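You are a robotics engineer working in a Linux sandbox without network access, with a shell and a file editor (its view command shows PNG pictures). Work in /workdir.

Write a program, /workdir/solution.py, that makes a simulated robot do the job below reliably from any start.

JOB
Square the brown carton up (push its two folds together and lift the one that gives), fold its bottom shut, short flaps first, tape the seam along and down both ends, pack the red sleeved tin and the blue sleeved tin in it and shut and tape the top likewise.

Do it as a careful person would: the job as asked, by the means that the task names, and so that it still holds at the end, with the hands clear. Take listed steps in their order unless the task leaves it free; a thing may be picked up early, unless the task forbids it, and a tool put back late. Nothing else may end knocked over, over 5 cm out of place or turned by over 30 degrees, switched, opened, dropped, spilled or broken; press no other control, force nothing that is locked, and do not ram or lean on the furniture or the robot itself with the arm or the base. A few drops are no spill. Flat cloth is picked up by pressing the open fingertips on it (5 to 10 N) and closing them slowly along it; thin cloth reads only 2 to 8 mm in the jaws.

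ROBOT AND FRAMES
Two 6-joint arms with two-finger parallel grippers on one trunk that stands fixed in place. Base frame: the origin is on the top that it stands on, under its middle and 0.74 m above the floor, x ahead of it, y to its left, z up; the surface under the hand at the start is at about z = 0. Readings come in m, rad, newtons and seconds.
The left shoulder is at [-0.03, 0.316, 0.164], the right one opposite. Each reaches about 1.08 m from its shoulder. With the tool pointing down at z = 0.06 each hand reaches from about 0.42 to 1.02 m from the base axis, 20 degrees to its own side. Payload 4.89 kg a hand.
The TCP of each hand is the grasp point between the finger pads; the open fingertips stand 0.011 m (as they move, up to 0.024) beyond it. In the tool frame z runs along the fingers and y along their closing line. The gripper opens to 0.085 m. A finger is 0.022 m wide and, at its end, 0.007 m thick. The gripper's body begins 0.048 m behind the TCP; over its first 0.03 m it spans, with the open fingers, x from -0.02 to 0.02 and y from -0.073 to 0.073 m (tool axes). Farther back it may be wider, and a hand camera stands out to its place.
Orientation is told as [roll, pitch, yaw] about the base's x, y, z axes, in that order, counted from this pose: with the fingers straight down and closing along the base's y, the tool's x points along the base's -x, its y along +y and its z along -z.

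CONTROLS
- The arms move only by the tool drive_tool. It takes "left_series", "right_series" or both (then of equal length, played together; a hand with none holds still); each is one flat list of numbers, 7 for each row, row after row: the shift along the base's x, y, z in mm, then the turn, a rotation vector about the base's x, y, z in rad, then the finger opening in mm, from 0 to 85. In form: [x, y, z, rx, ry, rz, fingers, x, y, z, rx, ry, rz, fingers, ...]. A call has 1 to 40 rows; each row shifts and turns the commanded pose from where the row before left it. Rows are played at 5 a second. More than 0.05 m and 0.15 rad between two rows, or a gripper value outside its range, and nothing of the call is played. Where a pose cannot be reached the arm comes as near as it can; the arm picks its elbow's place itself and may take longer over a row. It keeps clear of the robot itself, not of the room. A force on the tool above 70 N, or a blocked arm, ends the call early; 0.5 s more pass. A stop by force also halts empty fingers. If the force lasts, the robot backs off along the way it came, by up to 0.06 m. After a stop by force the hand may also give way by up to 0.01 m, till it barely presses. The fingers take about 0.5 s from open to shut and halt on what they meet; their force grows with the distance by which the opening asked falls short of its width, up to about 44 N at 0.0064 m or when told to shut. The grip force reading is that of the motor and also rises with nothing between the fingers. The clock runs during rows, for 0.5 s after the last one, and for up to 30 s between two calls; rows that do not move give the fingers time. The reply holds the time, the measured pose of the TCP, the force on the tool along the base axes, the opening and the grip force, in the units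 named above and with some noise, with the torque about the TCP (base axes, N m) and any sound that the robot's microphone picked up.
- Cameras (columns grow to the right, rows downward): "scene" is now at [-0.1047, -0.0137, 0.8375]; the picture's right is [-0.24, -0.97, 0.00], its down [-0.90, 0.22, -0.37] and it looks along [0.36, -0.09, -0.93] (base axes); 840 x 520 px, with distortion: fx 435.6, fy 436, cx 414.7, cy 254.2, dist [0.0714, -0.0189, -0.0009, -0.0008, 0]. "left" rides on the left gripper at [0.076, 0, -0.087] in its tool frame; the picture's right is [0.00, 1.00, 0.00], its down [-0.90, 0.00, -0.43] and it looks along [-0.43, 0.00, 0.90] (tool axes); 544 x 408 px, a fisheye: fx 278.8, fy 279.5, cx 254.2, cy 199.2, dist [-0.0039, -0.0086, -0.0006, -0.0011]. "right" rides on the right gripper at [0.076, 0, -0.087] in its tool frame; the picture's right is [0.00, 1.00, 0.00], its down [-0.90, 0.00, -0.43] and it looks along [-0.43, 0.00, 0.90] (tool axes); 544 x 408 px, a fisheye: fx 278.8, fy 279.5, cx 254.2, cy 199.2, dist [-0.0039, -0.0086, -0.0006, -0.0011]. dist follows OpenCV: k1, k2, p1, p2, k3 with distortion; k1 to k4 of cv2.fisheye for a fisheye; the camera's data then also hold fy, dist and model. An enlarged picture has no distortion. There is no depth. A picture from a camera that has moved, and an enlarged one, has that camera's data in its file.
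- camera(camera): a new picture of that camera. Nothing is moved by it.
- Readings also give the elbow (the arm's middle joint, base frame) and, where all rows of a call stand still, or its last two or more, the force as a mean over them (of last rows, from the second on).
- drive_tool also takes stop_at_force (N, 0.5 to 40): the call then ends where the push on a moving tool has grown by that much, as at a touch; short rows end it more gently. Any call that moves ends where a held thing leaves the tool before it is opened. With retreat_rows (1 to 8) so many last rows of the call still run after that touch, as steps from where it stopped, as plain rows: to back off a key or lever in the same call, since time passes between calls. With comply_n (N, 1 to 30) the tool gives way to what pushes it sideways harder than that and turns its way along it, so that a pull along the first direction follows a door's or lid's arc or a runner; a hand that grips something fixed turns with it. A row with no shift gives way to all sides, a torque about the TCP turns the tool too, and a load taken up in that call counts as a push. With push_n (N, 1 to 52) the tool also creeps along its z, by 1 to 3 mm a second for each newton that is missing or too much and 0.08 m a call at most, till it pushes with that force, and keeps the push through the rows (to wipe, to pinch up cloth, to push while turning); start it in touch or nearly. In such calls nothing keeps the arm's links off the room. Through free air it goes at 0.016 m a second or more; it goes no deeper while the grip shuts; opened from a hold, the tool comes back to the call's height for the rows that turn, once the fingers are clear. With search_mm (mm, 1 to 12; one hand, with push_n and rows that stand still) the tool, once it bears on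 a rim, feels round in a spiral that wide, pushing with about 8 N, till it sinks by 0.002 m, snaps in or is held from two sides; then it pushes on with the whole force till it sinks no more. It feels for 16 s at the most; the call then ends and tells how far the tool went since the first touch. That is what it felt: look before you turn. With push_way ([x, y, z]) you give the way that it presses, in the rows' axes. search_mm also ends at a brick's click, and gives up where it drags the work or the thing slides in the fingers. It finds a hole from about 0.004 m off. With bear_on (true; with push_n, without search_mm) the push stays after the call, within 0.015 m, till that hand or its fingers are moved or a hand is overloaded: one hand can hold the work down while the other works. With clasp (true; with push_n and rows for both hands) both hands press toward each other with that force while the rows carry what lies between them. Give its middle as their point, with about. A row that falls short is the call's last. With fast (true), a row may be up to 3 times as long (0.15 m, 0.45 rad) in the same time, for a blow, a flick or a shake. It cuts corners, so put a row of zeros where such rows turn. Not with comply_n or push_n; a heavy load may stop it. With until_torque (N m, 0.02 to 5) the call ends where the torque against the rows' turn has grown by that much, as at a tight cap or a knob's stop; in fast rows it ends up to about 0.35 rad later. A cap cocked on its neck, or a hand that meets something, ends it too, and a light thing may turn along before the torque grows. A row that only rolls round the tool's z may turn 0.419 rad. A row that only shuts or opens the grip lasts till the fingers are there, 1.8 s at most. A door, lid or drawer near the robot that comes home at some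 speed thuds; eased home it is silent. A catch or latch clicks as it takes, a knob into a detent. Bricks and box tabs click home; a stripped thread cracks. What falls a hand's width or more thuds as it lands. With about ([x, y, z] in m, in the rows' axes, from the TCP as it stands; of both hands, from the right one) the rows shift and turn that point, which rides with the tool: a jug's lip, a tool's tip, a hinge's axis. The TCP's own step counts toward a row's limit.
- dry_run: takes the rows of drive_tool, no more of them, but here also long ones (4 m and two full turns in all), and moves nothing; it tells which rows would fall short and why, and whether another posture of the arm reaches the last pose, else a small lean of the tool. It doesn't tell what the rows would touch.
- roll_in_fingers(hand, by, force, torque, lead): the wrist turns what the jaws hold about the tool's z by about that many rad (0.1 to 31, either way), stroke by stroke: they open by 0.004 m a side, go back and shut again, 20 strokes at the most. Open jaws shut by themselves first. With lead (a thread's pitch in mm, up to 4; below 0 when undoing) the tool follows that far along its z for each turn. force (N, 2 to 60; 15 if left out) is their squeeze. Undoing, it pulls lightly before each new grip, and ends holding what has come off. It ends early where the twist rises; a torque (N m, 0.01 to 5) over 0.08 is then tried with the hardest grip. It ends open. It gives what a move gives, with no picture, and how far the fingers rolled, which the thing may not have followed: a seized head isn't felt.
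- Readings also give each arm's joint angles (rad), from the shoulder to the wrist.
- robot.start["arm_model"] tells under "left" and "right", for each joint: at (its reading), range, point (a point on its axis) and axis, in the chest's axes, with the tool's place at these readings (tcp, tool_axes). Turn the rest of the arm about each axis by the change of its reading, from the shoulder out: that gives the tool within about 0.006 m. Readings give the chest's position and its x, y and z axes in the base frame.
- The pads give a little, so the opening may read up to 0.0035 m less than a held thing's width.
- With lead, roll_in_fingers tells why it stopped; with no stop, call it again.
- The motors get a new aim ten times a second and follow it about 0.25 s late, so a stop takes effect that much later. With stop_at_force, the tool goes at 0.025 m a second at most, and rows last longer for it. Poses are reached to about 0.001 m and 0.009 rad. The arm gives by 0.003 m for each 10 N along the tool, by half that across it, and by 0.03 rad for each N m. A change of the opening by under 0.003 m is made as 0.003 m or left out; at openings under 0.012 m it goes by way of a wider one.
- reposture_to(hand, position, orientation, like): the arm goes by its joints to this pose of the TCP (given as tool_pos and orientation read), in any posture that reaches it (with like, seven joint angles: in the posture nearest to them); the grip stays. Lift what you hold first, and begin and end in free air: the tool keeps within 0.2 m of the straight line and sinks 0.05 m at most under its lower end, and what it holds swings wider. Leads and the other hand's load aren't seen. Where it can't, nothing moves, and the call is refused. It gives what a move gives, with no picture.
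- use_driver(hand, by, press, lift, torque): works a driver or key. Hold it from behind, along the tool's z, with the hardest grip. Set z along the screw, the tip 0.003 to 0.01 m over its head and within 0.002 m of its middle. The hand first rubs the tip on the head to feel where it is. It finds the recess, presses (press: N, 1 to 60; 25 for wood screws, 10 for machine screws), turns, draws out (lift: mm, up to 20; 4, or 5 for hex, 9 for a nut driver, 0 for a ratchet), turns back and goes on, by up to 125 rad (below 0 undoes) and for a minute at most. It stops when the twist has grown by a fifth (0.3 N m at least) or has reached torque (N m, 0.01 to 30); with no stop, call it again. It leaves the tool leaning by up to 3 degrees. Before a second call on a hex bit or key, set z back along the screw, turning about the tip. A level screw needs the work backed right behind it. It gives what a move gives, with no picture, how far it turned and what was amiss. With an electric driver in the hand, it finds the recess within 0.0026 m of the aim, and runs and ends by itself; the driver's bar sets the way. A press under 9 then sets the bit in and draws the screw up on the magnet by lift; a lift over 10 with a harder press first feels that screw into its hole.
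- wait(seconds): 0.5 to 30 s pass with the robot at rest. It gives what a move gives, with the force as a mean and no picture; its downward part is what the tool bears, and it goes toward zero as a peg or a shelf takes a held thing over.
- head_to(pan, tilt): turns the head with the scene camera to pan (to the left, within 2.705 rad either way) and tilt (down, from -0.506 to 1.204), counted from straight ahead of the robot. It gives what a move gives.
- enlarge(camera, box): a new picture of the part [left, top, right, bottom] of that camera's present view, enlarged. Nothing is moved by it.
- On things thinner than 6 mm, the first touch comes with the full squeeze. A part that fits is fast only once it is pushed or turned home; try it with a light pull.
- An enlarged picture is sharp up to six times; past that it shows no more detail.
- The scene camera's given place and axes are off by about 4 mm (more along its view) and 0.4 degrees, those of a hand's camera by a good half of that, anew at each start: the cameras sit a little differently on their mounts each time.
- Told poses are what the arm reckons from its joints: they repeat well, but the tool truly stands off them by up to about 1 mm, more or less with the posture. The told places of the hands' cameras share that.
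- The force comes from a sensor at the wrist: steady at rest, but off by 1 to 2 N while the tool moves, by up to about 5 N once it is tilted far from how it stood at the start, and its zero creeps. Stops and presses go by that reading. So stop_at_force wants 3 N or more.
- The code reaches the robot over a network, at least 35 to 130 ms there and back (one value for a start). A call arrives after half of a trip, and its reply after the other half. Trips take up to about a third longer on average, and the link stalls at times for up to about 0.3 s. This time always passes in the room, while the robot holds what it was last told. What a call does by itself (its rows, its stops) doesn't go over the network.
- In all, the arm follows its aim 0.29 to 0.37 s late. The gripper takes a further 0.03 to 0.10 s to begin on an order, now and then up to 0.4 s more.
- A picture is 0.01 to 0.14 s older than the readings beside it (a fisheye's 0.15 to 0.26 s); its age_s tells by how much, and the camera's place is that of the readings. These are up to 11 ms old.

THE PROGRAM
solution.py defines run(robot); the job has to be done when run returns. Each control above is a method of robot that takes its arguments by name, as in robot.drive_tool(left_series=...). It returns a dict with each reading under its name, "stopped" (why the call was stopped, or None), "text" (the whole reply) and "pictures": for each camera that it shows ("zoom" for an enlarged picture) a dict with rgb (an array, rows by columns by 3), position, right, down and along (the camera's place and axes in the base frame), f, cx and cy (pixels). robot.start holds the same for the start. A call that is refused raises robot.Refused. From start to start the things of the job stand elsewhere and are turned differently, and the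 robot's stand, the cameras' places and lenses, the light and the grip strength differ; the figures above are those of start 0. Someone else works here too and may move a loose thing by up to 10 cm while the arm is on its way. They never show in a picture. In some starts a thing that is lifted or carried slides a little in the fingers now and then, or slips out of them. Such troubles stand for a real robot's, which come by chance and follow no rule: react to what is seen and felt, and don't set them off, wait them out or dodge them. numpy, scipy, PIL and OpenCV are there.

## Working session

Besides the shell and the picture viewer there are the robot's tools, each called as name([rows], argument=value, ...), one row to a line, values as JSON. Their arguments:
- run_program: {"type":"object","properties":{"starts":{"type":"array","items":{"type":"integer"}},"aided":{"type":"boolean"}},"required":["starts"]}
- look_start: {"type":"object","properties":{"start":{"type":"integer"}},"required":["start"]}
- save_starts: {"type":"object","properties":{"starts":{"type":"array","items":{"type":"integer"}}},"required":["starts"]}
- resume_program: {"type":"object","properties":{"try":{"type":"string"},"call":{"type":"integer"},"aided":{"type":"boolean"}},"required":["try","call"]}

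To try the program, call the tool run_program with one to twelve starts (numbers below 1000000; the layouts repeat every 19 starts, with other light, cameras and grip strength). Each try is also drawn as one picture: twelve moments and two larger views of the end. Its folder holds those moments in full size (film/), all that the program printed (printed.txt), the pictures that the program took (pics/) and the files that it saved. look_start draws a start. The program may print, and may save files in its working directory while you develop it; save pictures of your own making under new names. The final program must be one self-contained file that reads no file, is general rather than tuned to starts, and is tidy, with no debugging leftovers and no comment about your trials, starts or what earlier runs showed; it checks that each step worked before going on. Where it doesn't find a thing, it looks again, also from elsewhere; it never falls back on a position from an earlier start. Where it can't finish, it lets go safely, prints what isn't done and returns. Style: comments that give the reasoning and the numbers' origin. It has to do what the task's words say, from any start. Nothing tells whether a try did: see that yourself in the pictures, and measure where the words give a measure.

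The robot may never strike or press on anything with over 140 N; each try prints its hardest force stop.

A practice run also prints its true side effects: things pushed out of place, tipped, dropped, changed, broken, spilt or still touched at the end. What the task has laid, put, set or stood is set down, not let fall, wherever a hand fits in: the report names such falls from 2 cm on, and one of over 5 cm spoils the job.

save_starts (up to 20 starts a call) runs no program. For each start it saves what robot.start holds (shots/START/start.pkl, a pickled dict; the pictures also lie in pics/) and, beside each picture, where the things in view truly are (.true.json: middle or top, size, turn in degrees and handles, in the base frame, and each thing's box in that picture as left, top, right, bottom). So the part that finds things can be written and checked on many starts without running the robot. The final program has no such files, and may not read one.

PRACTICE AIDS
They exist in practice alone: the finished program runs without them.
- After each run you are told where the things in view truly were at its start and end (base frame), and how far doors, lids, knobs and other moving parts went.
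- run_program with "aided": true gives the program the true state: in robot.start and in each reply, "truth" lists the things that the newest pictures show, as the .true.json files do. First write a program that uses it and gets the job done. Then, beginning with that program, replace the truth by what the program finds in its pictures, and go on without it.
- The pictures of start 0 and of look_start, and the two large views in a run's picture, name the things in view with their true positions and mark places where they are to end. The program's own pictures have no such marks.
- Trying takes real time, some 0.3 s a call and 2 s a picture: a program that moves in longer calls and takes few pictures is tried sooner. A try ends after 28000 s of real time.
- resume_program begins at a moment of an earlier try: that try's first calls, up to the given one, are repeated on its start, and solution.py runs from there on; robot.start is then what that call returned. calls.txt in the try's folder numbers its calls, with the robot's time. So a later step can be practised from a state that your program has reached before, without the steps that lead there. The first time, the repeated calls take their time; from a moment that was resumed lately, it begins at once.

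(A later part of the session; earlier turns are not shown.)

View /workdir/runs/088_start249/film.png

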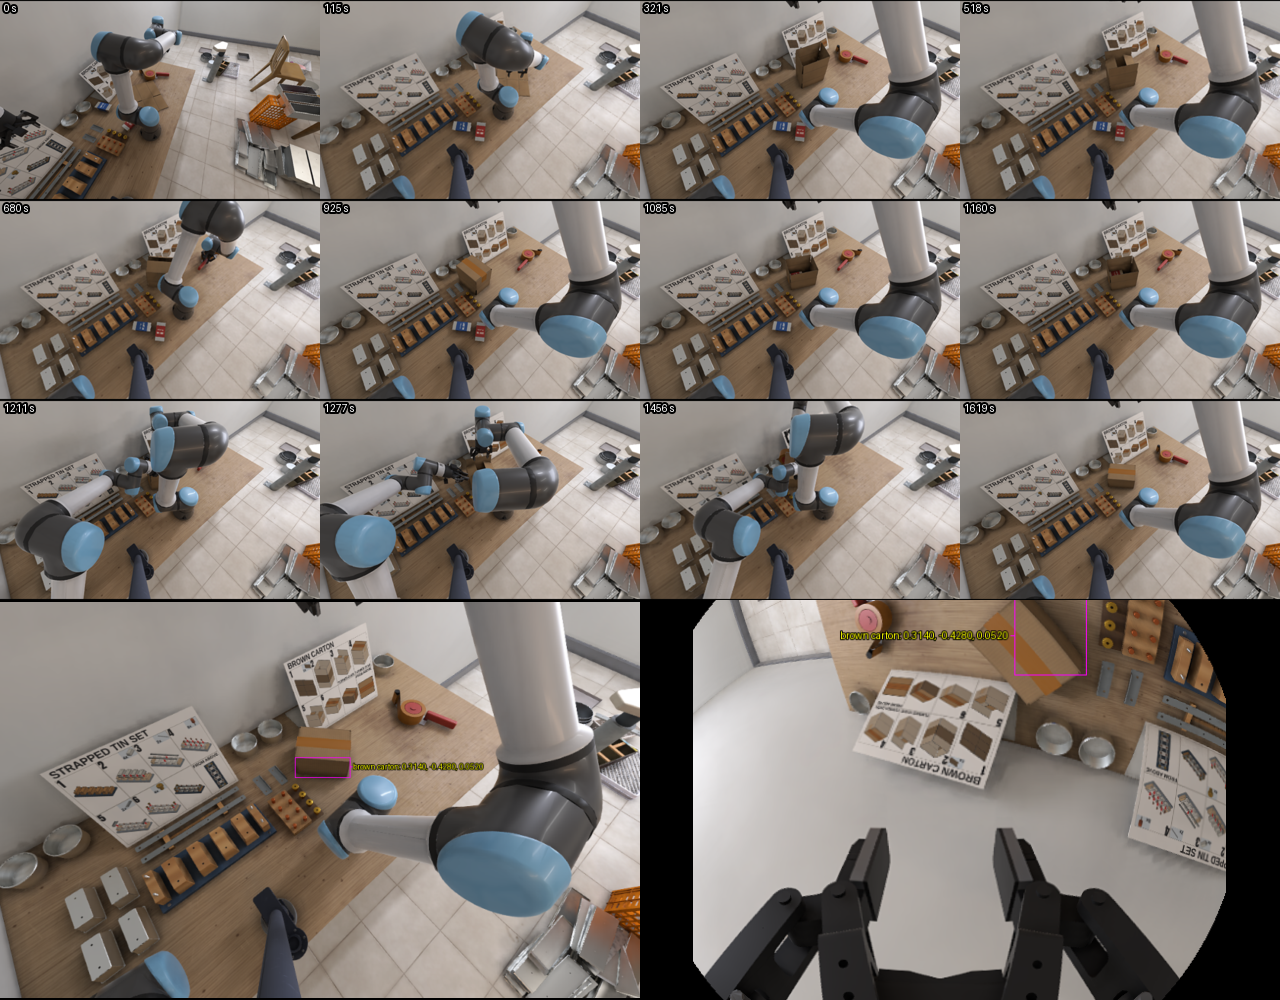

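```bash
cd /workdir; W=200 dev/l.sh 088_start247 0 2 | grep -v "^[0-9]* open\|withdraw" | head -50 | cut -c1-200; sed -n '/^def without_gun/,/^def find_again/p' src/d_see.py; grep -n "^FOUND\|^SURE\|FAINT.*=\|HEAD_TURNS =" src/d_see.py
```

```text
STEP 0 survey real 0
1 survey:2156/survey:1287 t=2 |l p[386,-39,420] F[0.2,0.3,0.0] M[-0.01,0.05,-0.01] w85.2 |r p[494,-570,420] F[0.0,-0.2,-0.4] M[0.01,0.01,0.0] w85.2
  find gun (210 -596 -15.0) 0.55 true -
  find red tin (137 17 16.1) 0.57 true (139 17 17.0)
  find blue tin (323 24 33.5) 0.55 true (326 25 34.0)
  find carton (67 308 1.6) 0.45 true (188 -232 -116.0)
  find carton (218 546 -88.9) 0.46 true (188 -232 -116.0)
STEP 1 plan real 25
  sites W (320 -18 55.0) T (330 -40 25.0) 1 S (289 -20 -83.0) (299 -99 -83.0)
STEP 2 square the carton real 145
  rooms [44]
10 hand_picture:1253/wait:570 t=49 |l p[323,24,112] F[-0.1,0.4,0.6] M[-0.03,-0.01,-0.01] w85.2 |r p[290,-386,501] F[0.8,-1.1,-0.7] M[0.03,0.1,0.0] w85.2
11 loose_thing:1313/hand_picture:1257 t=49 camera left
  find blue tin (329 27 34.5) 0.49 true (326 25 34.0)
  again blue tin (329 27 34.5) 0.49 was (323 24 33.5) true (326 25 34.0)
12 move_tin:2110/pick:2056 t=51 |l p[323,25,81] F[-0.2,0.0,0.4] M[0.01,-0.05,0.01] w85.2
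13 move_tin:2110/pick:2057 t=54 |l p[323,24,32] F[0.0,0.6,0.2] M[-0.07,-0.01,0.01] w85.2
14 pick:2058/grip:567 t=56 |l p[323,24,33] F[-0.6,0.6,3.3] M[-0.08,-0.05,0.01] w57.3
15 move_tin:2110/lift:2068 t=58 |l p[323,24,82] F[-0.1,0.5,-1.1] M[-0.06,-0.02,0.0] w57.3
17 put:2086/lower:584 t=63 |l p[55,158,33] F[-0.1,0.0,0.9] M[-0.01,-0.06,-0.04] w57.3
19 put:2089/leave:2079 t=66 |l p[54,159,112] F[-0.1,-0.1,-0.1] M[0.01,-0.03,-0.03] w73.2
  rooms [24]
21 hand_picture:1253/wait:570 t=72 |l p[165,24,110] F[-1.1,0.9,0.2] M[-0.11,-0.15,0.04] w85.2 |r p[290,-386,501] F[0.7,-0.9,-0.7] M[-0.02,0.08,-0.03] w85.2
22 loose_thing:1313/hand_picture:1257 t=72 camera left
23 move_tin:2110/pick:2056 t=74 |l p[156,23,78] F[-0.8,0.1,0.1] M[0.01,-0.12,0.01] w85.2
24 move_tin:2110/pick:2057 t=76 |l p[144,20,32] F[-0.1,0.3,0.3] M[-0.03,-0.02,0.03] w85.2
25 pick:2058/grip:567 t=78 |l p[144,20,33] F[-0.4,0.3,0.5] M[-0.02,-0.07,0.01] w57.3
26 move_tin:2110/lift:2068 t=80 |l p[144,20,82] F[-0.5,0.4,-1.2] M[-0.05,-0.06,0.01] w57.3
28 put:2086/lower:584 t=90 |l p[-46,213,32] F[0.3,0.4,-0.4] M[-0.04,0.05,0.0] w57.3
30 put:2089/leave:2079 t=93 |l p[-61,198,110] F[0.6,0.4,-0.3] M[-0.02,0.06,0.0] w73.2
  find carton (268 581 -127.3) 0.50 true (188 -232 -116.0)
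  again carton (235 543 -91.2) 0.47 was (218 546 -88.9) true (188 -232 -116.0)
  carton (232 543 -92.1) true (188 -232 -116.0)
  again blue tin (52 160 93.6) 0.54 was (54 159 90.0) true (55 161 90.0)
  again red tin (-47 217 -132.7) 0.59 was (-40 218 -135.0) true (-41 217 -135.0)
  !!TROUBLE ('no free way',) drag_carton:2190 dragging:1711 find_path:235
  find carton (319 632 -89.6) 0.52 true (188 -232 -116.0)
  again carton (319 632 -89.6) 0.52 was (232 543 -92.1) true (188 -232 -116.0)
  carton (318 632 -91.0) true (188 -232 -116.0)
  again blue tin (53 161 90.5) 0.54 was (52 160 93.6) true (55 161 90.0)
  !!TROUBLE ('no free way',) drag_carton:2190 dragging:1711 find_path:235
  carton (313 636 -89.1) true (188 -232 -116.0)
  !!TROUBLE ('no free way',) drag_carton:2190 dragging:1711 find_path:235
  find carton (266 581 -126.9) 0.50 true (188 -232 -116.0)
  again carton (321 630 -90.5) 0.52 was (313 636 -89.1) true (188 -232 -116.0)
  find carton (320 516 88.2) 0.50 true (188 -232 -116.0)
  again carton (319 632 -89.9) 0.52 was (313 636 -89.1) true (188 -232 -116.0)
  carton (317 632 -90.6) true (188 -232 -116.0)
  !!TROUBLE ('no free way',) drag_carton:2190 dragging:1711 find_path:235
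  find carton (328 669 -45.8) 0.50 true (188 -232 -116.0)
def without_gun(picture, name, places):
    """The gun's red hub can pass for the red tin, so it is masked for that."""
    if name != "red tin" or "gun" not in places:
        return picture
    picture = copy(picture)
    picture.hide([[*apply(places["gun"], HUB), 0.04]])
    return picture


def find_again(picture, name, places):
396:FAINT, FOUND, SURE, PLAIN = UNSEEN + 0.04, 0.42, 0.46, 0.52
398:HEAD_TURNS = (-0.15, 1.2), (-0.7, 1.06), (0.4, 1.2)   # pan and tilt: to the table between the arms, to its right and to its left
```

```bash
cd /workdir; ls runs/088_start247/pics | head -12; python - <<'EOF'
import cv2,glob,numpy as np
f=sorted(glob.glob('/workdir/runs/088_start247/pics/*scene.png'))[1:5]
im=[cv2.imread(x) for x in f]; print(f)
cv2.imwrite('/workdir/v/a.png',np.vstack([np.hstack(im[:2]),np.hstack(im[2:4])]))
EOF
```

```text
000_left.json
000_left.png
000_right.json
000_right.png
000_scene.json
000_scene.png
006_scene.json
006_scene.png
007_scene.json
007_scene.png
009_scene.json
009_scene.png
['/workdir/runs/088_start247/pics/006_scene.png', '/workdir/runs/088_start247/pics/007_scene.png', '/workdir/runs/088_start247/pics/009_scene.png', '/workdir/runs/088_start247/pics/043_scene.png']
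```

View /workdir/v/a.png

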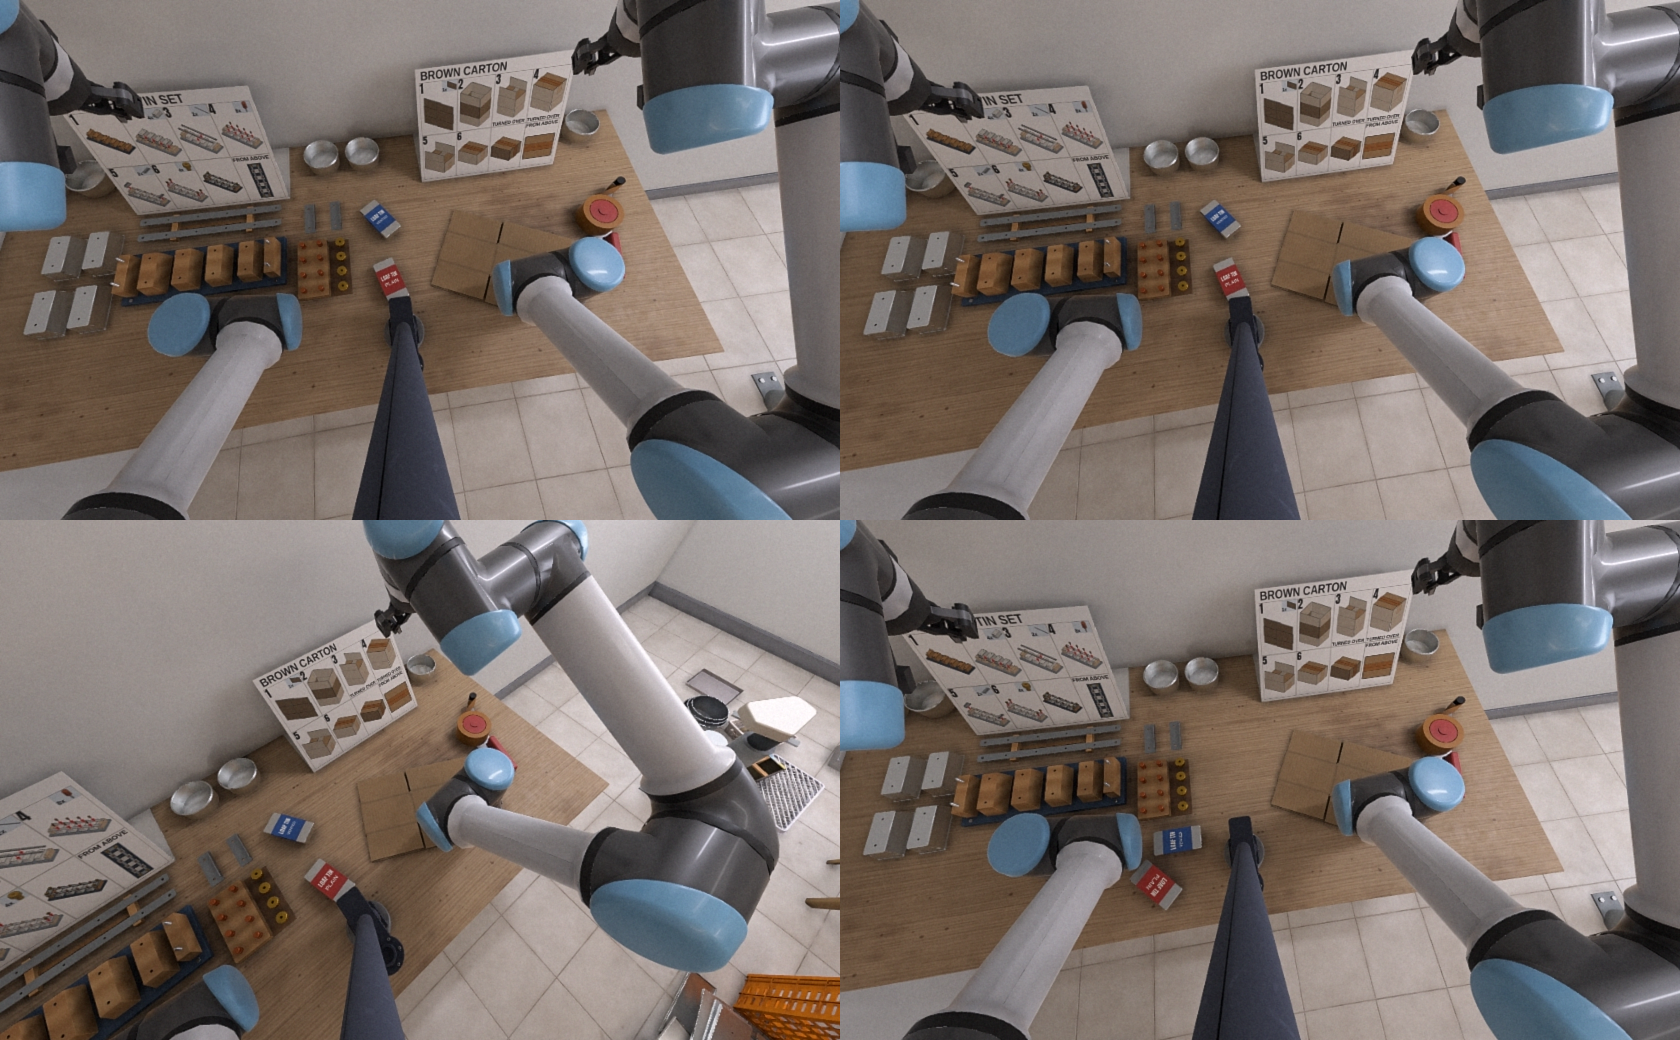

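```bash
cd /workdir; sed -n '/^def table_colour/,/^def without_gun/p' src/d_see.py; sed -n 1,200p dev/see.py | cut -c1-220
```

```text
def table_colour(colours, seen):
    """The wood's colour: the median of all that is brownish within the arms' reach."""
    return np.median(colours[(seen > 0.95) & (colours @ BLUE < -0.2) & (norm(MAP_POINTS - [0.3, -0.1, 0]) < 0.6)], 0)


def find(picture, name, near=None):
    """The best pose for a loose thing anywhere in a picture, or within 20 cm of a pose, and its score."""
    outline = OUTLINES[name]
    height = {"gun": HUB[2], "carton": SLIT[2]}.get(name, 2 * TIN[2])
    points = MAP_POINTS + height * Z
    colours, seen = picture.sample(points, 0.001)
    if name == "carton":   # a slit is much darker than the plain brown card on both sides of it
        closed = cv2.morphologyEx(colours, cv2.MORPH_CLOSE, np.ones((3, 3)))
        plain = cv2.morphologyEx(closed, cv2.MORPH_GRADIENT, np.ones((7, 7))).max(-1) < 0.3
        clue = (closed - colours) @ LIGHT * plain * (norm((closed - table_colour(colours, seen)) @ CONTRAST.T) < 0.6)
        pivots, yaws, width, least = (SLIT, SLIT * [1, -1, 1]), range(0, 360, 2), 0.005, 0.1
    else:
        clue = cv2.blur((colours - table_colour(colours, seen)) @ (BLUE / 1.5 if name == "blue tin" else RED) * seen, (7, 7))
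        pivots, yaws = ([HUB], range(0, 360, 5)) if name == "gun" else ([height * Z], range(0, 180, 10))
        width, least = 0.006, 0.35
    possible = (seen > 0.95) & (points[..., 0] < 0.62) & (near is None or norm(MAP_POINTS - near[:3, 3]) < 0.2)
    clue = np.where(possible, clue, 0).ravel()
    order = np.argsort(-clue)[:400]
    return outline.search(picture, points.reshape(-1, 3)[order[clue[order] > least]], pivots, yaws, width)


def without_gun(picture, name, places):
# helpers for perception tests
import sys,glob,json,time,re,pickle
sys.path.insert(0,'/workdir/dev')
import numpy as np, cv2, xlib, lay
src=''.join(open('/workdir/src/'+f).read() for f in('a_geo.py','b_arm.py','c_things.py','d_see.py','e_job.py'))
S=type(sys)('S'); open('/tmp/SRC.py','w').write(src); exec(compile(src,'/tmp/SRC.py','exec'),S.__dict__)
np.set_printoptions(precision=3,suppress=True,linewidth=200)
def truth(r):
    T={}
    for l in open(r+'/truth.jsonl'):
        for t in json.loads(l)['truth']: T[t['name']]=t
    return T
def hiding(ql=None,qr=None):
    b=[S.Arm(h).body(np.array(q) if q is not None else S.FOLDED_BACK,0.085,S.NO_LOAD)[0] for h,q in(('left',ql),('right',qr))]
    return S.robot_balls(b)
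def overlay(pic,rgb,outline,frame,col=(0,255,0)):
    for look,(pts,out) in outline.groups:
        for u in pic.project(S.apply(frame,pts.reshape(-1,3))): cv2.circle(rgb,(int(round(u[0]*4)),int(round(u[1]*4))),3,col,-1,cv2.LINE_AA,2)
def shots(r):
    """(log entry, picture data) for each picture of a dev run"""
    L=[json.loads(l) for l in open(r+'/truth.jsonl')]; F=[f for f in sorted(glob.glob(r+'/pics/*.png')) if '/000_' not in f]
    F=F[-len(L):]; return [(l,xlib.loadpic(f),f) for l,f in zip(L,F)]
class FakeCell:
    def __init__(s,l,D):
        s.arms=s.left,s.right=S.Arm('left'),S.Arm('right')
        for a,q,w in zip(s.arms,l['q'],l['w']): a.joints=np.array(q); a.width=w; a.tool=a.shape(a.joints)[0]
        s.robot=s; s.D=D
    def camera(s,camera): return {'pictures':{camera:s.D}}
    def wait(s,t): pass
    def other(s,a): return s.right if a is s.left else s.left
def picture_of(l,D):
    c=FakeCell(l,D); e=S.Eyes(c); e.mount=np.array(l['corr'])
    return e.scene_picture(D) if l['cam'] in('scene','zoom') else e.hand_picture(getattr(c,l['cam']))
def mm(f): p=S.table_place(f); return '(%.0f %.0f %.1f)'%(p[0]*1000,p[1]*1000,p[2])
def true_place(l,name):
    n,d={'carton':('brown carton',0),'gun':('red tape gun',0),'red tin':('red sleeved tin',90),'blue tin':('blue sleeved tin',90)}[name]
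    return next((S.on_table(*t['centre'][:2],t['yaw']+d) for t in l['truth'] or () if t['name']==n),None)
def sheet(ims,cols,W,path='/workdir/v/a.png'):
    ims=[cv2.resize(i,(W,int(W*i.shape[0]/i.shape[1])),interpolation=cv2.INTER_AREA) for i in ims]; H=max(i.shape[0] for i in ims)
    ims=[cv2.copyMakeBorder(i,0,H-i.shape[0],0,0,0) for i in ims]; ims+=[ims[0]*0]*(-len(ims)%cols)
    cv2.imwrite(path,np.vstack([np.hstack(ims[i:i+cols]) for i in range(0,len(ims),cols)])[...,::-1])
def box_of(v): return S.Box(np.array(v[0]),tuple(v[1]),tuple(v[2]),v[3])
def masked(p,D):
    rgb=D['rgb'].copy(); m=p.image[...,3]<0.5; rgb[m]=(rgb[m]*0.6+np.array([0,0,90])).astype('u1'); return rgb
def logged(r):
    """(log entry, picture data) from replies.pkl"""
    r=(glob.glob('/workdir/runs/%s'%r) or sorted(glob.glob('/workdir/runs/%s*'%r)))[-1]; L={}
    for l in open(r+'/truth.jsonl'): l=json.loads(l); L[l['call']]=l
    g=open(r+'/replies.pkl','rb')
    while True:
        try: k,name,rep=pickle.load(g)
        except EOFError: return
        if k in L and rep.get('pictures'): yield L[k],list(rep['pictures'].values())[0]
def job_at(r,step,call=None):
    """a Job in the state logged before a step; with call, the arms as after that call"""
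    import io
    r=(glob.glob('/workdir/runs/%s'%r) or sorted(glob.glob('/workdir/runs/%s*'%r)))[-1]
    class U(pickle.Unpickler):
        def find_class(s,m,n): return getattr(S,n) if not m.startswith(('numpy','builtins')) else super().find_class(m,n)
    k,n,(d,blocks,clutter,mount,pan,last,ov,arms)=U(open(r+'/state%02d.pkl'%step,'rb')).load()
    if call:
        g=open(r+'/replies.pkl','rb')
        while True:
            k,name,rep=pickle.load(g)
            if k>call: break
            if 'left_tool_pos' in rep: last=rep
    rob=type('R',(),{'start':last,'Refused':KeyError})(); j=S.Job(rob); j.__dict__.update(d); j.cell.blocks,j.cell.clutter=blocks,clutter
    if isinstance(pan,tuple): j.plan.give_work_to(getattr(j,pan[2]))
    j.box=j.box and box_of(j.box); j.shapes=[box_of(b) for b in j.shapes]; j.rolling_site=j.rolling_site and box_of(j.rolling_site)
    return j
NAMES='base shoulder upper elbow fore w1 w2 w3 links fingers camera block'.split()
def why(cell,arm,tool,opening=0.085,load=S.NO_LOAD,other=None):
    q=arm.solve(tool)[0]; balls,own=arm.body(q,opening,load); part=[NAMES[k] for k in S.BALL_PART]+['load']*len(load); o={'own':round(own*1000)}
    for n in ['clutter',*cell.blocks]:
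        r=np.hypot(S.map_value(cell.clutter,balls[:,:3]),np.maximum(balls[:,2]-S.CLUTTER_HEIGHT,0))-balls[:,3] if n=='clutter' else np.min([S.block_distance(balls[:,:3],*b) for b in cell.blocks[n]] or [1+0*balls[:,3]],0)
        r[:S.BALL_COUNTS[0]]=1
        if r.min()<0.03: o[n]=(part[r.argmin()],round(r.min()*1000))
    ob=cell.other(arm).balls() if other is None else other
    D=S.norm(balls[:,None,:3]-ob[None,:,:3])-balls[:,None,3]-ob[None,:,3]; i,k=np.unravel_index(D.argmin(),D.shape); o['arms']=(part[i],NAMES[S.BALL_PART[k]] if k<len(S.BALL_PART) else 'load',round(D.min()*1000),round(fl
    return o
```

```bash
cd /workdir; sed -n 1,9p src/d_see.py; cat > /tmp/ds.py <<'EOF'
import sys; sys.path.insert(0,'/workdir/dev')
from see import *
import os
out=[]
for r in sorted(glob.glob('/workdir/runs/07[3-8]_start*')+glob.glob('/workdir/runs/08[0-38]_start*')):
    if not os.path.exists(r+'/replies.pkl'): continue
    n=0
    try:
        for l,D in logged(os.path.basename(r)):
            if l['cam']!='scene': continue
            n+=1
            if n==1: continue
            t=true_place(l,'carton')
            if t is not None: out.append((os.path.basename(r),l,D,t))
            break
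    except Exception as e: print(r,e)
print(len(out)); pickle.dump(out,open('/tmp/cartons.pkl','wb'))
EOF
OMP_NUM_THREADS=1 python /tmp/ds.py
cat > /tmp/q6.py <<'EOF'
import sys; sys.path.insert(0,'/workdir/dev')
from see import *
data=pickle.load(open('/tmp/cartons.pkl','rb'))
O=S.OUTLINES['carton']
def plain(p,f):
    c,seen=p.sample(S.apply(f,S.footprint(S.FIXED_FOLD+0.015,S.GIVING_FOLD-0.015,S.FLAT_HALF_WIDTH-0.015,0.01)[:,:3]),0.003); c=c[seen>0.95]
    if len(c)<10: return 0,0
    d=S.norm((c-np.median(c,0))@S.CONTRAST.T)
    return np.percentile(d,[50,75,90]).round(2),round((seen>0.95).mean(),2)
for r,l,D,t in data[int(sys.argv[1])::2]:
    p=picture_of(l,D); f,s=O.refine(p,t,0.004,(0.012,3)); t0=time.time(); g,u=S.find(p,'carton'); t0=time.time()-t0
    ok=S.is_near(g,f,0.02,5)
    if s<0.52 or not ok: print(r,int(r.split('start')[1])%19,'true %.2f'%s,plain(p,f),'' if ok else 'FALSE %s %.2f %s'%(mm(g),u,plain(p,g)),'%.1fs'%t0,flush=True)
EOF
for k in 0 1; do OMP_NUM_THREADS=1 python /tmp/q6.py $k > /tmp/q6_$k.txt & done; wait; cat /tmp/q6_0.txt /tmp/q6_1.txt
```

```text
# ---------------------------------------------------------------------------------------- pictures

# Colours are handled as logarithms of red, green and blue. Differences of these do not change with
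# the light's strength or cast. Each vector below weighs them into one quality.
LIGHT = np.array([1, 1, 1]) / 3
RED = np.array([1, -1.7, 0.7])      # about 1 more on sleeve and gun than on wood, card or tape
BLUE = np.array([-1, 0, 1])         # about 1.5 more on the blue sleeve, 0.5 more on anything grey
CONTRAST = np.array([LIGHT, [3, -3, 0], [0, -3, 3]])   # hue counts thrice, as it varies little in wood

61
073_start106 11 true 0.49 (array([0.05, 0.07, 0.1 ]), np.float64(0.92))  1.8s
073_start112 17 true 0.49 (array([0.19, 0.26, 0.29]), np.float64(0.85))  1.1s
073_start95 0 true 0.46 (array([0.06, 0.08, 0.12]), np.float64(0.55))  1.3s
074_start123 9 true 0.52 (array([0.05, 0.08, 0.11]), np.float64(1.0))  1.5s
074_start133 0 true 0.45 (array([0.07, 0.1 , 0.14]), np.float64(0.55))  1.0s
074_start146 13 true 0.52 (array([0.05, 0.07, 0.08]), np.float64(0.88))  1.3s
075_start147 14 true 0.49 (array([0.05, 0.08, 0.28]), np.float64(0.68))  1.3s
075_start152 0 true 0.47 (array([0.05, 0.07, 0.1 ]), np.float64(0.56))  1.0s
076_start155 3 true 0.50 (array([0.06, 0.09, 0.13]), np.float64(0.9))  1.4s
078_start194 4 true 0.49 (array([0.05, 0.08, 0.1 ]), np.float64(0.92))  1.2s
078_start199 9 true 0.51 (array([0.04, 0.07, 0.09]), np.float64(1.0))  1.5s
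078_start201 11 true 0.51 (array([0.04, 0.07, 0.1 ]), np.float64(0.92))  1.5s
078_start204 14 true 0.48 (array([0.08, 0.11, 0.31]), np.float64(0.68))  1.3s
088_start251 4 true 0.49 (array([0.05, 0.08, 0.1 ]), np.float64(0.91))  1.1s
088_start260 13 true 0.51 (array([0.04, 0.06, 0.08]), np.float64(0.88))  1.3s
088_start265 18 true 0.51 (array([0.04, 0.06, 0.11]), np.float64(0.97))  1.2s
073_start109 14 true 0.48 (array([0.07, 0.1 , 0.3 ]), np.float64(0.68))  1.5s
073_start111 16 true 0.50 (array([0.16, 0.31, 0.34]), np.float64(0.92))  1.1s
074_start122 8 true 0.50 (array([0.04, 0.06, 0.1 ]), np.float64(0.82))  1.2s
075_start141 8 true 0.50 (array([0.05, 0.08, 0.11]), np.float64(0.83))  1.4s
075_start151 18 true 0.52 (array([0.05, 0.07, 0.08]), np.float64(0.97))  1.2s
076_start156 4 true 0.51 (array([0.05, 0.07, 0.09]), np.float64(0.92))  1.2s
076_start163 11 true 0.49 (array([0.04, 0.07, 0.11]), np.float64(0.92))  1.2s
076_start166 14 true 0.46 (array([0.07, 0.15, 0.24]), np.float64(0.7))  1.2s
076_start171 0 true 0.46 (array([0.05, 0.06, 0.1 ]), np.float64(0.55))  1.2s
078_start190 0 true 0.46 (array([0.06, 0.08, 0.11]), np.float64(0.57))  1.4s
078_start203 13 true 0.49 (array([0.04, 0.05, 0.07]), np.float64(0.88))  1.3s
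078_start208 18 true 0.51 (array([0.05, 0.07, 0.08]), np.float64(0.98))  1.3s
088_start247 0 true 0.45 (array([0.06, 0.08, 0.11]), np.float64(0.53)) FALSE (67 308 1.6) 0.45 (array([0.52, 0.74, 1.55]), np.float64(0.56)) 1.2s
088_start261 14 true 0.50 (array([0.06, 0.09, 0.4 ]), np.float64(0.69))  1.3s
```

```bash
cd /workdir; cat > /tmp/e096.py <<'EOF'
exec(open('/tmp/ed1.py').read())
sub('d_see.py','''    def search(self, picture, points, pivots, yaws, width):
        """The best pose, and its score, of all that have one of the thing's `pivots` at one of the points."""
''','''    def search(self, picture, points, pivots, yaws, width, is_credible=None):
        """The best pose, and its score, of all credible ones that have one of the thing's `pivots` at one of the points."""
''')
sub('d_see.py','''        frames, found = frames[np.argsort(-self.score(picture, frames, width))], []
        while len(frames) and len(found) < 4:
            found.append(self.refine(picture, frames[0], width))
            frames = frames[np.abs(frames - frames[0]).max((1, 2)) > 0.06]
        return max(found, key=lambda result: result[1])
''','''        frames, found = frames[np.argsort(-self.score(picture, frames, width))], []
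        if is_credible:
            frames = frames[is_credible(picture, frames)]
        while len(frames) and len(found) < 4:
            found.append(self.refine(picture, frames[0], width))
            frames = frames[np.abs(frames - frames[0]).max((1, 2)) > 0.06]
        return max(found, key=lambda result: result[1], default=(np.eye(4), 0))
''')
sub('d_see.py','''def find(picture, name, near=None):
''','''def is_plain(picture, frames):
    """At which poses the flat carton would cover one colour. Card varies by 0.2 or less, shadows included, and clutter by 0.4 or more."""
    colours, seen = picture.sample(apply(frames, footprint(FIXED_FOLD + 0.02, GIVING_FOLD - 0.02, FLAT_HALF_WIDTH - 0.02, 0.04)[:, :3]), 0.003)
    weights = (seen > 0.95) / ((seen > 0.95).sum(1, keepdims=True) + 1e-9)
    mean = (weights[..., None] * colours).sum(1, keepdims=True)
    return (weights * norm((colours - mean) @ CONTRAST.T)).sum(1) < 0.3


def find(picture, name, near=None):
''')
sub('d_see.py','''    return outline.search(picture, points.reshape(-1, 3)[order[clue[order] > least]], pivots, yaws, width)
''','''    return outline.search(picture, points.reshape(-1, 3)[order[clue[order] > least]], pivots, yaws, width, is_plain if name == "carton" else None)
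''')
EOF
python /tmp/e096.py
cat > /tmp/q6.py <<'EOF'
import sys; sys.path.insert(0,'/workdir/dev')
from see import *
data=pickle.load(open('/tmp/cartons.pkl','rb'))
O=S.OUTLINES['carton']; ip=S.is_plain
def spread(picture,frames):
    colours, seen = picture.sample(S.apply(frames, S.footprint(S.FIXED_FOLD + 0.02, S.GIVING_FOLD - 0.02, S.FLAT_HALF_WIDTH - 0.02, 0.04)[:, :3]), 0.003)
    weights = (seen > 0.95) / ((seen > 0.95).sum(1, keepdims=True) + 1e-9)
    mean = (weights[..., None] * colours).sum(1, keepdims=True)
    return (weights * S.norm((colours - mean) @ S.CONTRAST.T)).sum(1)[0]
for r,l,D,t in data[int(sys.argv[1])::2]:
    p=picture_of(l,D); S.is_plain=ip; g,u=S.find(p,'carton'); ok=S.is_near(g,t,0.02,5)
    S.is_plain=lambda pic,fr: ip(pic,fr)&(S.norm(fr[:,:3,3]-t[:3,3])>0.05); h,v=S.find(p,'carton')
    sp=spread(p,g[None])
    if u-v<0.07 or not ok or sp>0.15: print(r,int(r.split('start')[1])%19,ok,'%.2f sp %.2f'%(u,sp),'second %s %.2f sp %.2f'%(mm(h),v,spread(p,h[None])),mm(t),flush=True)
EOF
for k in 0 1; do OMP_NUM_THREADS=1 python /tmp/q6.py $k > /tmp/q6_$k.txt & done; wait; cat /tmp/q6_0.txt /tmp/q6_1.txt
```

```text
073_start112 17 True 0.49 sp 0.17 second (117 478 -102.3) 0.43 sp 0.41 (158 -90 -81.0)
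073_start95 0 True 0.46 sp 0.07 second (61 631 -71.9) 0.40 sp 0.36 (188 -232 -116.0)
074_start133 0 True 0.45 sp 0.08 second (72 624 -82.8) 0.41 sp 0.29 (188 -232 -116.0)
075_start152 0 True 0.47 sp 0.07 second (78 619 -86.0) 0.41 sp 0.50 (188 -232 -116.0)
076_start155 3 True 0.50 sp 0.07 second (165 -170 68.8) 0.46 sp 0.09 (202 -74 -111.0)
078_start194 4 True 0.49 sp 0.06 second (153 317 -179.1) 0.43 sp 0.50 (212 -233 -58.0)
073_start109 14 True 0.48 sp 0.11 second (84 506 93.8) 0.43 sp 0.34 (166 -209 -86.0)
073_start111 16 True 0.50 sp 0.18 second (88 377 86.8) 0.42 sp 0.27 (250 -112 -103.0)
073_start98 3 True 0.52 sp 0.09 second (166 -170 68.9) 0.47 sp 0.10 (202 -74 -111.0)
075_start151 18 True 0.52 sp 0.06 second (130 394 90.3) 0.45 sp 0.83 (204 -159 -62.0)
076_start166 14 True 0.48 sp 0.11 second (62 634 -72.4) 0.41 sp 0.28 (166 -209 -86.0)
076_start171 0 True 0.46 sp 0.06 second (84 514 94.1) 0.41 sp 0.35 (188 -232 -116.0)
078_start190 0 True 0.47 sp 0.07 second (63 636 -70.3) 0.41 sp 0.36 (188 -232 -116.0)
078_start203 13 True 0.50 sp 0.03 second (303 -173 67.8) 0.44 sp 0.15 (281 -217 -113.0)
088_start247 0 True 0.45 sp 0.07 second (-51 199 -0.0) 0.44 sp 0.22 (188 -232 -116.0)
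```

```bash
cd /workdir; for r in 249 254 260; do echo == $r; grep -B4 "TROUBLE ..a move was stopped" runs/088_start$r/log.txt | cut -c1-170 | grep -v "^--" ; done; for r in 249 268 252 254 261; do echo == $r;  grep -B3 "TROUBLE.*not where" runs/088_start$r/log.txt | cut -c1-130 | grep -v "^--"; done; grep -c "TAPE" runs/088_start*/log.txt | tr '\n' ' '; grep "TAPE.*False" runs/088_start*/log.txt
```

```text
== 249
105 begin:641/travel:635 t=378 |r p[411,-499,315] F[0.6,0.4,0.8] M[-0.09,0.07,0.02] w0.0
106 notice_move:2013/glance:1220 t=378 camera scene
  find_box (360 -491 -121.2) up-1 [-3, 0, 3, -3] a90 err(-10 -10 -5.2) 0.45
107 spread_long_flaps:2334 t=383 |l p[333,-440,260] F[0.6,-0.4,-0.2] M[-0.02,0.07,-0.07] w0.0 |r p[412,-499,268] F[0.7,0.5,0.3] M[-0.1,0.09,0.0] w0.0 STOP stopped in row 
  !!TROUBLE ("a move was stopped (stopped in row 8 (left hand): the force on the tool changed by as much as was asked; the commanded pose now lies on the row's line, as f
117 begin:641/travel:635 t=416 |r p[410,-498,315] F[0.3,-0.4,0.9] M[0.03,0.01,-0.02] w0.0
118 notice_move:2013/glance:1220 t=416 camera scene
  find_box (357 -492 -122.4) up-1 [-3, 0, 3, -3] a88 err(-13 -13 -7.4) 0.43
119 spread_long_flaps:2334 t=421 |l p[331,-440,260] F[0.6,-0.6,-0.3] M[-0.01,0.1,-0.09] w0.0 |r p[409,-499,266] F[0.4,0.0,0.0] M[-0.02,0.08,-0.03] w0.0 STOP stopped in ro
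  !!TROUBLE ("a move was stopped (stopped in row 8 (left hand): the force on the tool changed by as much as was asked; the commanded pose now lies on the row's line, as f
129 begin:641/travel:635 t=453 |r p[408,-495,315] F[0.8,0.1,1.1] M[-0.06,0.08,0.01] w0.0
130 notice_move:2013/glance:1220 t=453 camera scene
  find_box (346 -470 -123.2) up-1 [-3, 0, 3, -3] a88 err(-22 4 -8.2) 0.42
131 spread_long_flaps:2334 t=458 |l p[329,-436,260] F[0.7,-0.3,-0.6] M[-0.03,0.12,-0.11] w0.0 |r p[408,-495,266] F[0.4,0.1,0.3] M[-0.04,0.07,0.0] w0.0 STOP stopped in row
  !!TROUBLE ("a move was stopped (stopped in row 8 (left hand): the force on the tool changed by as much as was asked; the commanded pose now lies on the row's line, as f
361 notice_move:2013/glance:1220 t=1133 camera scene
  find_box (366 -477 63.3) up1 [0, 0, 0, -3] a90 err(-5 0 -0.7) 0.64
362 pack:2468 t=1141 |r p[327,-511,104] F[1.0,0.5,-0.6] M[-0.08,0.13,0.02] w57.3
363 pack:2469/lower:584 t=1144 |r p[326,-511,54] F[0.8,0.2,1.1] M[-0.09,0.02,0.05] w57.3 STOP stopped in row 12 (right hand): the force on the tool changed by as much as 
  !!TROUBLE ("a move was stopped (stopped in row 12 (right hand): the force on the tool changed by as much as was asked; the commanded pose now lies on the row's line, as
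384 begin:641/travel:635 t=1202 |r p[408,-498,244] F[0.9,0.3,-0.4] M[-0.03,0.19,0.03] w0.0
385 notice_move:2013/glance:1220 t=1202 camera scene
  find_box (361 -465 59.0) up1 [0, 0, 3, -3] a90 err(-8 16 -6.0) 0.42
386 spread_long_flaps:2334 t=1207 |l p[329,-440,187] F[-0.1,-0.3,0.3] M[0.03,0.09,-0.04] w0.0 |r p[408,-497,191] F[0.2,0.2,-0.2] M[-0.02,0.06,-0.01] w0.0 STOP stopped in 
  !!TROUBLE ("a move was stopped (stopped in row 8 (left hand): the force on the tool changed by as much as was asked; the commanded pose now lies on the row's line, as f
== 254
318 notice_move:2013/glance:1220 t=863 camera scene
  find_box (344 -83 44.3) up1 [3, 0, 0, 0] a90 err(7 -1 1.3) 0.62
319 pack:2468 t=871 |l p[289,-103,104] F[1.8,1.9,0.3] M[-0.29,0.19,0.06] w57.4
320 pack:2469/lower:584 t=874 |l p[289,-103,63] F[1.2,1.9,0.5] M[-0.31,0.1,0.06] w57.4 STOP stopped in row 11 (left hand): the force on the tool changed by as much as was
  !!TROUBLE ("a move was stopped (stopped in row 11 (left hand): the force on the tool changed by as much as was asked; the commanded pose now lies on the row's line, as 
  find_box (271 -150 68.4) up1 [3, 0, 0, 0] a90 err(-66 -68 25.4) 0.53
323 let_go:2037/withdraw:597 t=881 |l p[289,-103,263] F[1.6,1.5,0.3] M[-0.25,0.17,0.04] w57.4 |r p[291,-385,502] F[0.9,0.3,-1.3] M[-0.06,0.05,-0.1] w31.9
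324 put:2085/travel:635 t=885 |l p[102,97,82] F[0.1,1.0,-0.4] M[-0.14,0.01,0.01] w57.4
325 put:2086/lower:584 t=887 |l p[102,97,50] F[0.5,0.9,1.2] M[-0.24,0.03,0.0] w57.4 STOP stopped in row 10 (left hand): the force on the tool changed by as much as was as
  !!TROUBLE ("a move was stopped (stopped in row 10 (left hand): the force on the tool changed by as much as was asked; the commanded pose now lies on the row's line, as 
== 260
19 hand_picture:1253/wait:570 t=63 |l p[182,-10,109] F[0.1,0.8,0.1] M[-0.11,0.02,-0.02] w84.8 |r p[291,-386,502] F[0.4,0.5,0.1] M[-0.01,0.07,-0.04] w85.2
20 loose_thing:1313/hand_picture:1257 t=63 camera left
21 move_tin:2110/pick:2056 t=64 |l p[181,-2,79] F[0.1,0.3,0.2] M[-0.02,0.01,-0.01] w84.8
22 move_tin:2110/pick:2057 t=67 |l p[180,5,54] F[1.4,0.2,3.3] M[-0.06,0.17,0.01] w85.2 STOP stopped in row 7 (left hand): the force on the tool changed by as much as was 
  !!TROUBLE ("a move was stopped (stopped in row 7 (left hand): the force on the tool changed by as much as was asked; the commanded pose now lies on the row's line, as f
== 249
== 268
23 loose_thing:1313/hand_picture:1257 t=84 camera left
  find red tin (281 -461 38.3) 0.44 true (280 -460 38.0)
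  again red tin (281 -461 38.3) 0.44 was (213 -411 74.4) true (280 -460 38.0)
  !!TROUBLE ('the red tin is not where it was',) park_tins:2098 move_tin:2110 pick:2054
== 252
9 loose_thing:1313/hand_picture:1257 t=33 camera left
  find blue tin (492 -40 15.7) 0.48 true (492 -37 16.0)
  again blue tin (492 -40 15.7) 0.48 was (428 -2 18.4) true (492 -37 16.0)
  !!TROUBLE ('the blue tin is not where it was',) park_tins:2098 move_tin:2110 pick:2054
280 pack:2465/travel:635 t=862 |l p[357,-50,249] F[0.5,-0.3,-1.2] M[0.06,0.04,0.0] w57.3
281 notice_move:2013/glance:1220 t=862 camera scene
  find_box (206 -19 83.1) up1 [0, 3, 0, 0] a90 err(-129 54 38.1) 0.64
  !!TROUBLE ('the carton is not where it was',) pack:2466 check_in_place:2027 check:1309
== 254
9 loose_thing:1313/hand_picture:1257 t=37 camera left
  find blue tin (465 -51 110.7) 0.51 true (469 -53 -69.0)
  again blue tin (465 -51 110.7) 0.51 was (418 -23 105.4) true (469 -53 -69.0)
  !!TROUBLE ('the blue tin is not where it was',) park_tins:2098 move_tin:2110 pick:2054
30 loose_thing:1313/hand_picture:1257 t=76 camera left
  find red tin (117 -85 10.3) 0.31 true (107 -90 11.0)
  again red tin (117 -86 8.4) 0.31 was (108 -92 11.0) true (107 -90 11.0)
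  !!TROUBLE ('the red tin is not where it was',) park_tins:2098 move_tin:2110 pick:2052 loose_thing:1314 check:1309
265 begin:641/travel:635 t=731 |l p[300,-11,227] F[0.3,1.2,0.9] M[-0.16,0.05,0.01] w39.5
266 notice_move:2013/glance:1220 t=731 camera scene
  find_box (265 -188 -9.8) up1 [0, -3, 0, 0] a90 err(-66 -108 -33.8) 0.67
  !!TROUBLE ('the carton is not where it was',) steer:2221 draw_by_flap:2227 check_in_place:2027 check:1309
== 261
9 loose_thing:1313/hand_picture:1257 t=44 camera left
  find blue tin (410 77 11.6) 0.48 true (410 77 -168.0)
  again blue tin (410 77 11.6) 0.48 was (433 19 24.1) true (410 77 -168.0)
  !!TROUBLE ('the blue tin is not where it was',) park_tins:2098 move_tin:2110 pick:2054
runs/088_start247/log.txt:0 runs/088_start249/log.txt:6 runs/088_start251/log.txt:6 runs/088_start252/log.txt:6 runs/088_start253/log.txt:6 runs/088_start254/log.txt:6 runs/088_start260/log.txt:6 runs/088_start261/log.txt:6 runs/088_start265/log.txt:6 runs/088_start268/log.txt:6 
```

```bash
cd /workdir; grep -h "TINS IN" runs/088_start249/log.txt runs/088_start268/log.txt | cut -c1-200; grep -n "median\|\.mean(" src/*.py | cut -c1-170; grep -n "def spreading" -A14 src/e_job.py; grep -n "def spread_long_flaps" -B8 -A14 src/e_job.py; grep -n "BOX\|STEP" runs/088_start249/log.txt | sed -n 8,30p | cut -c1-150
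```

```text
  TINS IN {'red tin'} [('red ', [0.407, -0.452, 0.028], 155.0), ('blue', [0.143, -0.121, 0.021], 135.0)]
  TINS IN {'blue tin'} [('red ', [0.421, -0.464, 0.028], 153.0), ('blue', [0.334, -0.489, 0.028], -30.0)]
  TINS IN {'red tin'} [('red ', [0.405, -0.459, 0.028], 159.0), ('blue', [0.087, -0.179, 0.021], 91.0)]
  TINS IN {'blue tin'} [('red ', [0.425, -0.472, 0.028], 153.0), ('blue', [0.333, -0.503, 0.028], 156.0)]
src/a_geo.py:176:    towards = unit((others.mean(0) - flat.mean(0))[:3])   # what lies far apart along this need not be compared
src/a_geo.py:200:        return np.cumprod((clearance(points) > np.minimum(least, ramp - 0.002)).all(1)).mean()
src/b_arm.py:41:    return corners[along > along.max() - 1e-4].mean(0)
src/d_see.py:115:                strength = np.maximum(look(*np.moveaxis(colours.reshape(-1, *probes.shape).mean(3), 1, 0)), 0)
src/d_see.py:272:    bare = (colours[1:].mean(0) - colours[0]) @ BLUE < 0.2   # the card beside it is bluer by about 0.5
src/d_see.py:273:    return (bare & (seen.min(0) > 0.95)).mean() <= 0.25
src/d_see.py:297:    """The wood's colour: the median of all that is brownish within the arms' reach."""
src/d_see.py:298:    return np.median(colours[(seen > 0.95) & (colours @ BLUE < -0.2) & (norm(MAP_POINTS - [0.3, -0.1, 0]) < 0.6)], 0)
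src/d_see.py:557:        colours = colours[seen > 0.95] - np.median(colours[seen > 0.95], 0)
461:    def spreading(self, box):
462-        """Both hands' moves that bend a long flap outward each, from inside."""
463-        asides = (0, 15, -15) if self.worker is self.left else (0, -30, 45)   # there the left hand has to keep off the right arm
464-
465-        def moves(outward):
466-            found = []
467-            for lean, aside, camera in product((20, 10, 30), asides, (outward, -outward)):
468-                rotation = turn(Y, aside) @ leaning(outward, lean, camera)
469-                inside, out = (box.ground() @ touching(outward * far + Z * (box.top() + 0.05), rotation, SHUT, outward) for far in (0.05, 0.096))
470-                found.append(Move([raised(inside, 0.06), inside, out, inside, raised(inside, 0.06)]))
471-            return found
472-
473-        with self.supposing(box=box.walls()):
474-            return self.cell.choose_pair(moves(Y), SHUT, moves(-Y), SHUT, "box")
475-
973-        self.roll(Y, np.sign(self.box.frame[2, 0]), self.turning_site, self.turning_site)
974-
975-    # ---- flaps
976-
977-    def long_flaps_are_clear(self):
978-        """A long flap that leans in by over 2 degrees is in the way of the short ones' corners."""
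979-        return self.flaps_clear.get(self.box.upper_end, max(self.box.folded[2:]) < 2)
980-
981:    def spread_long_flaps(self):
982-        """Bend the long flaps out by 20 degrees; they spring back to about 6."""
983-        cell, box, pair = self.cell, self.box, self.plan.spreading(self.box)
984-        cell.begin(*pair)
985-        self.check_in_place()
986-        cell.play(pair, 1, 2, 0.008, guard=6)
987-        self.set_box(box.but(folded=box.folded[:2] + (-6, -6)))
988-        cell.play(pair, 2, None, 0.008, guard=15)
989-        self.flaps_clear[box.upper_end] = True
990-
991-    def fold_short_flaps(self):
992-        """Fold the short flaps well past flat; they spring back to about 65 degrees."""
993-        cell, box, pair = self.cell, self.box, self.plan.short_folding(self.box)
994-        cell.begin(*pair)
995-        self.check_in_place()
131:STEP 4 fold the bottom's short flaps real 618
147:  BOX (368 -478 -115.3) up-1 [-3, 0, 3, -3] a90 err(-2 3 0.7) fb=0 lb=1
165:  BOX (366 -478 -115.3) up-1 [-3, 0, 3, -3] a88 err(-4 1 -0.3) fb=-0 lb=1
183:  BOX (365 -474 -115.1) up-1 [-3, 0, 3, -3] a88 err(-3 -0 -0.1) fb=-0 lb=1
201:  BOX (363 -469 -115.0) up-1 [-3, 0, 0, -3] a88 err(-4 -2 -1.0) fb=-0 lb=1
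217:  BOX (365 -467 -117.5) up-1 [63, 66, 0, -3] a90 err(-3 -1 -2.5) fb=-0
218:STEP 5 fold the bottom's long flaps real 845
255:  BOX (361 -469 -118.7) up-1 [63, 66, 54, 51] a90 err(-2 -0 0.3) fb=51
256:STEP 6 tape the bottom real 961
271:  BOX (371 -480 -134.6) up-1 [63, 66, 54, 51] a90 err(-1 -1 0.4) fb=51
289:  BOX (371 -481 -134.6) up-1 [63, 66, 54, 51] a90 err(-1 -2 0.4) fb=51
375:  BOX (369 -478 -134.6) up-1 [63, 66, 90, 90] a90 err(-4 2 0.4) 
389:STEP 7 turn the box over real 1351
405:  BOX (384 -420 -174.0) up-1 [0, 0, 0, 0] a90 err(-3 0 1.0) 
422:  BOX (381 -417 95.2) up0 [0, 0, 0, 0] a90 err(-4 3 0.2) lw=90
439:  BOX (385 -419 5.1) up1 [0, 0, 0, 0] a90 err(-1 1 1.1) 
440:STEP 8 pack the red tin real 1485
455:  BOX (368 -475 64.9) up1 [0, 0, 0, -3] a90 err(-4 4 -0.1) 
480:  BOX (368 -475 64.9) up1 [0, 0, 0, -3] a90 err(-4 3 -0.1) 
481:STEP 9 pack the blue tin real 1571
491:  BOX (367 -475 64.1) up1 [0, 0, 0, -3] a90 err(-4 3 0.1) 
518:  BOX (359 -473 62.6) up1 [0, 0, 0, -3] a90 err(-4 3 -0.4) 
519:STEP 10 fold the top's short flaps real 1654
```

```bash
cd /workdir; python dev/pics.py 088_start249 3 600 103:200,60,700,480 106:400,40,700,300 108:400,40,700,300 2>&1 | tail -1; grep -E "^(10[0-9]|11[0-2]) " runs/088_start249/log.txt | cut -c1-170; sed -n '/^def fit_shape/,/^def shows_tape/p' src/d_see.py
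```

```text
100 clear_view:1210/fold_back:654 t=355 |r p[273,-386,635] F[0.8,0.0,0.8] M[0.05,0.13,0.02] w0.0
101 clear_view:1210/fold_back:654 t=360 |l p[290,385,502] F[-2.0,2.3,-1.3] M[-0.16,-0.33,-0.21] w60.1
102 look:1224/glance:1220 t=360 camera scene
103 box:1335/close_up:1250 t=360 enlarge scene
104 begin:641/travel:635 t=374 |l p[333,-441,307] F[0.9,-0.7,-1.6] M[-0.06,0.12,-0.13] w0.0
105 begin:641/travel:635 t=378 |r p[411,-499,315] F[0.6,0.4,0.8] M[-0.09,0.07,0.02] w0.0
106 notice_move:2013/glance:1220 t=378 camera scene
107 spread_long_flaps:2334 t=383 |l p[333,-440,260] F[0.6,-0.4,-0.2] M[-0.02,0.07,-0.07] w0.0 |r p[412,-499,268] F[0.7,0.5,0.3] M[-0.1,0.09,0.0] w0.0 STOP stopped in row 
108 open:2073/grip:567 t=385 |l p[333,-440,261] F[0.9,-1.0,1.2] M[0.12,0.1,-0.13] w16.0
109 open:2073/grip:567 t=387 |r p[412,-499,268] F[0.5,0.2,0.6] M[-0.06,0.05,-0.01] w16.0
110 notice_move:2013/glance:1220 t=387 camera scene
111 let_go:2037/withdraw:597 t=391 |l p[332,-381,313] F[0.7,-0.8,-1.6] M[-0.07,0.11,-0.12] w16.0 |r p[411,-499,308] F[0.4,0.3,-0.1] M[-0.06,0.08,-0.01] w16.0
112 clear_view:1210/fold_back:654 t=397 |l p[290,385,503] F[-1.9,2.4,-1.1] M[-0.17,-0.29,-0.21] w16.0
def fit_shape(picture, box):
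    """The box with its walls, and while it stands its upper flaps, at the angles that they show."""
    if not box.upper_end and not box.shut:
        return best_shape(picture, lambda angle: box.but(angle=angle), box.angle, box.angle + sweep(-8, 8, 1))
    if not box.shut:   # it may stand racked, until its short flaps wedge it square
        angles = box.angle + sweep(-12, 12, 2) if max(box.folded[:2]) < 30 else [90]
        box = best_fit(picture, [box.but(angle=angle) for angle in angles])[0]
    for k in (2, 3, 0, 1) if box.upper_end and box.upper_end not in box.flat_ends else ():
        if k > 1 or max(box.folded[2:]) < 30:   # folded long flaps hide the short ones
            box = best_shape(picture, lambda angle: box.but(folded=box.folded[:k] + (angle,) + box.folded[k + 1:]), box.folded[k], range(-15, 79, 3))
    return box


def shows_tape(picture, box, end):
```

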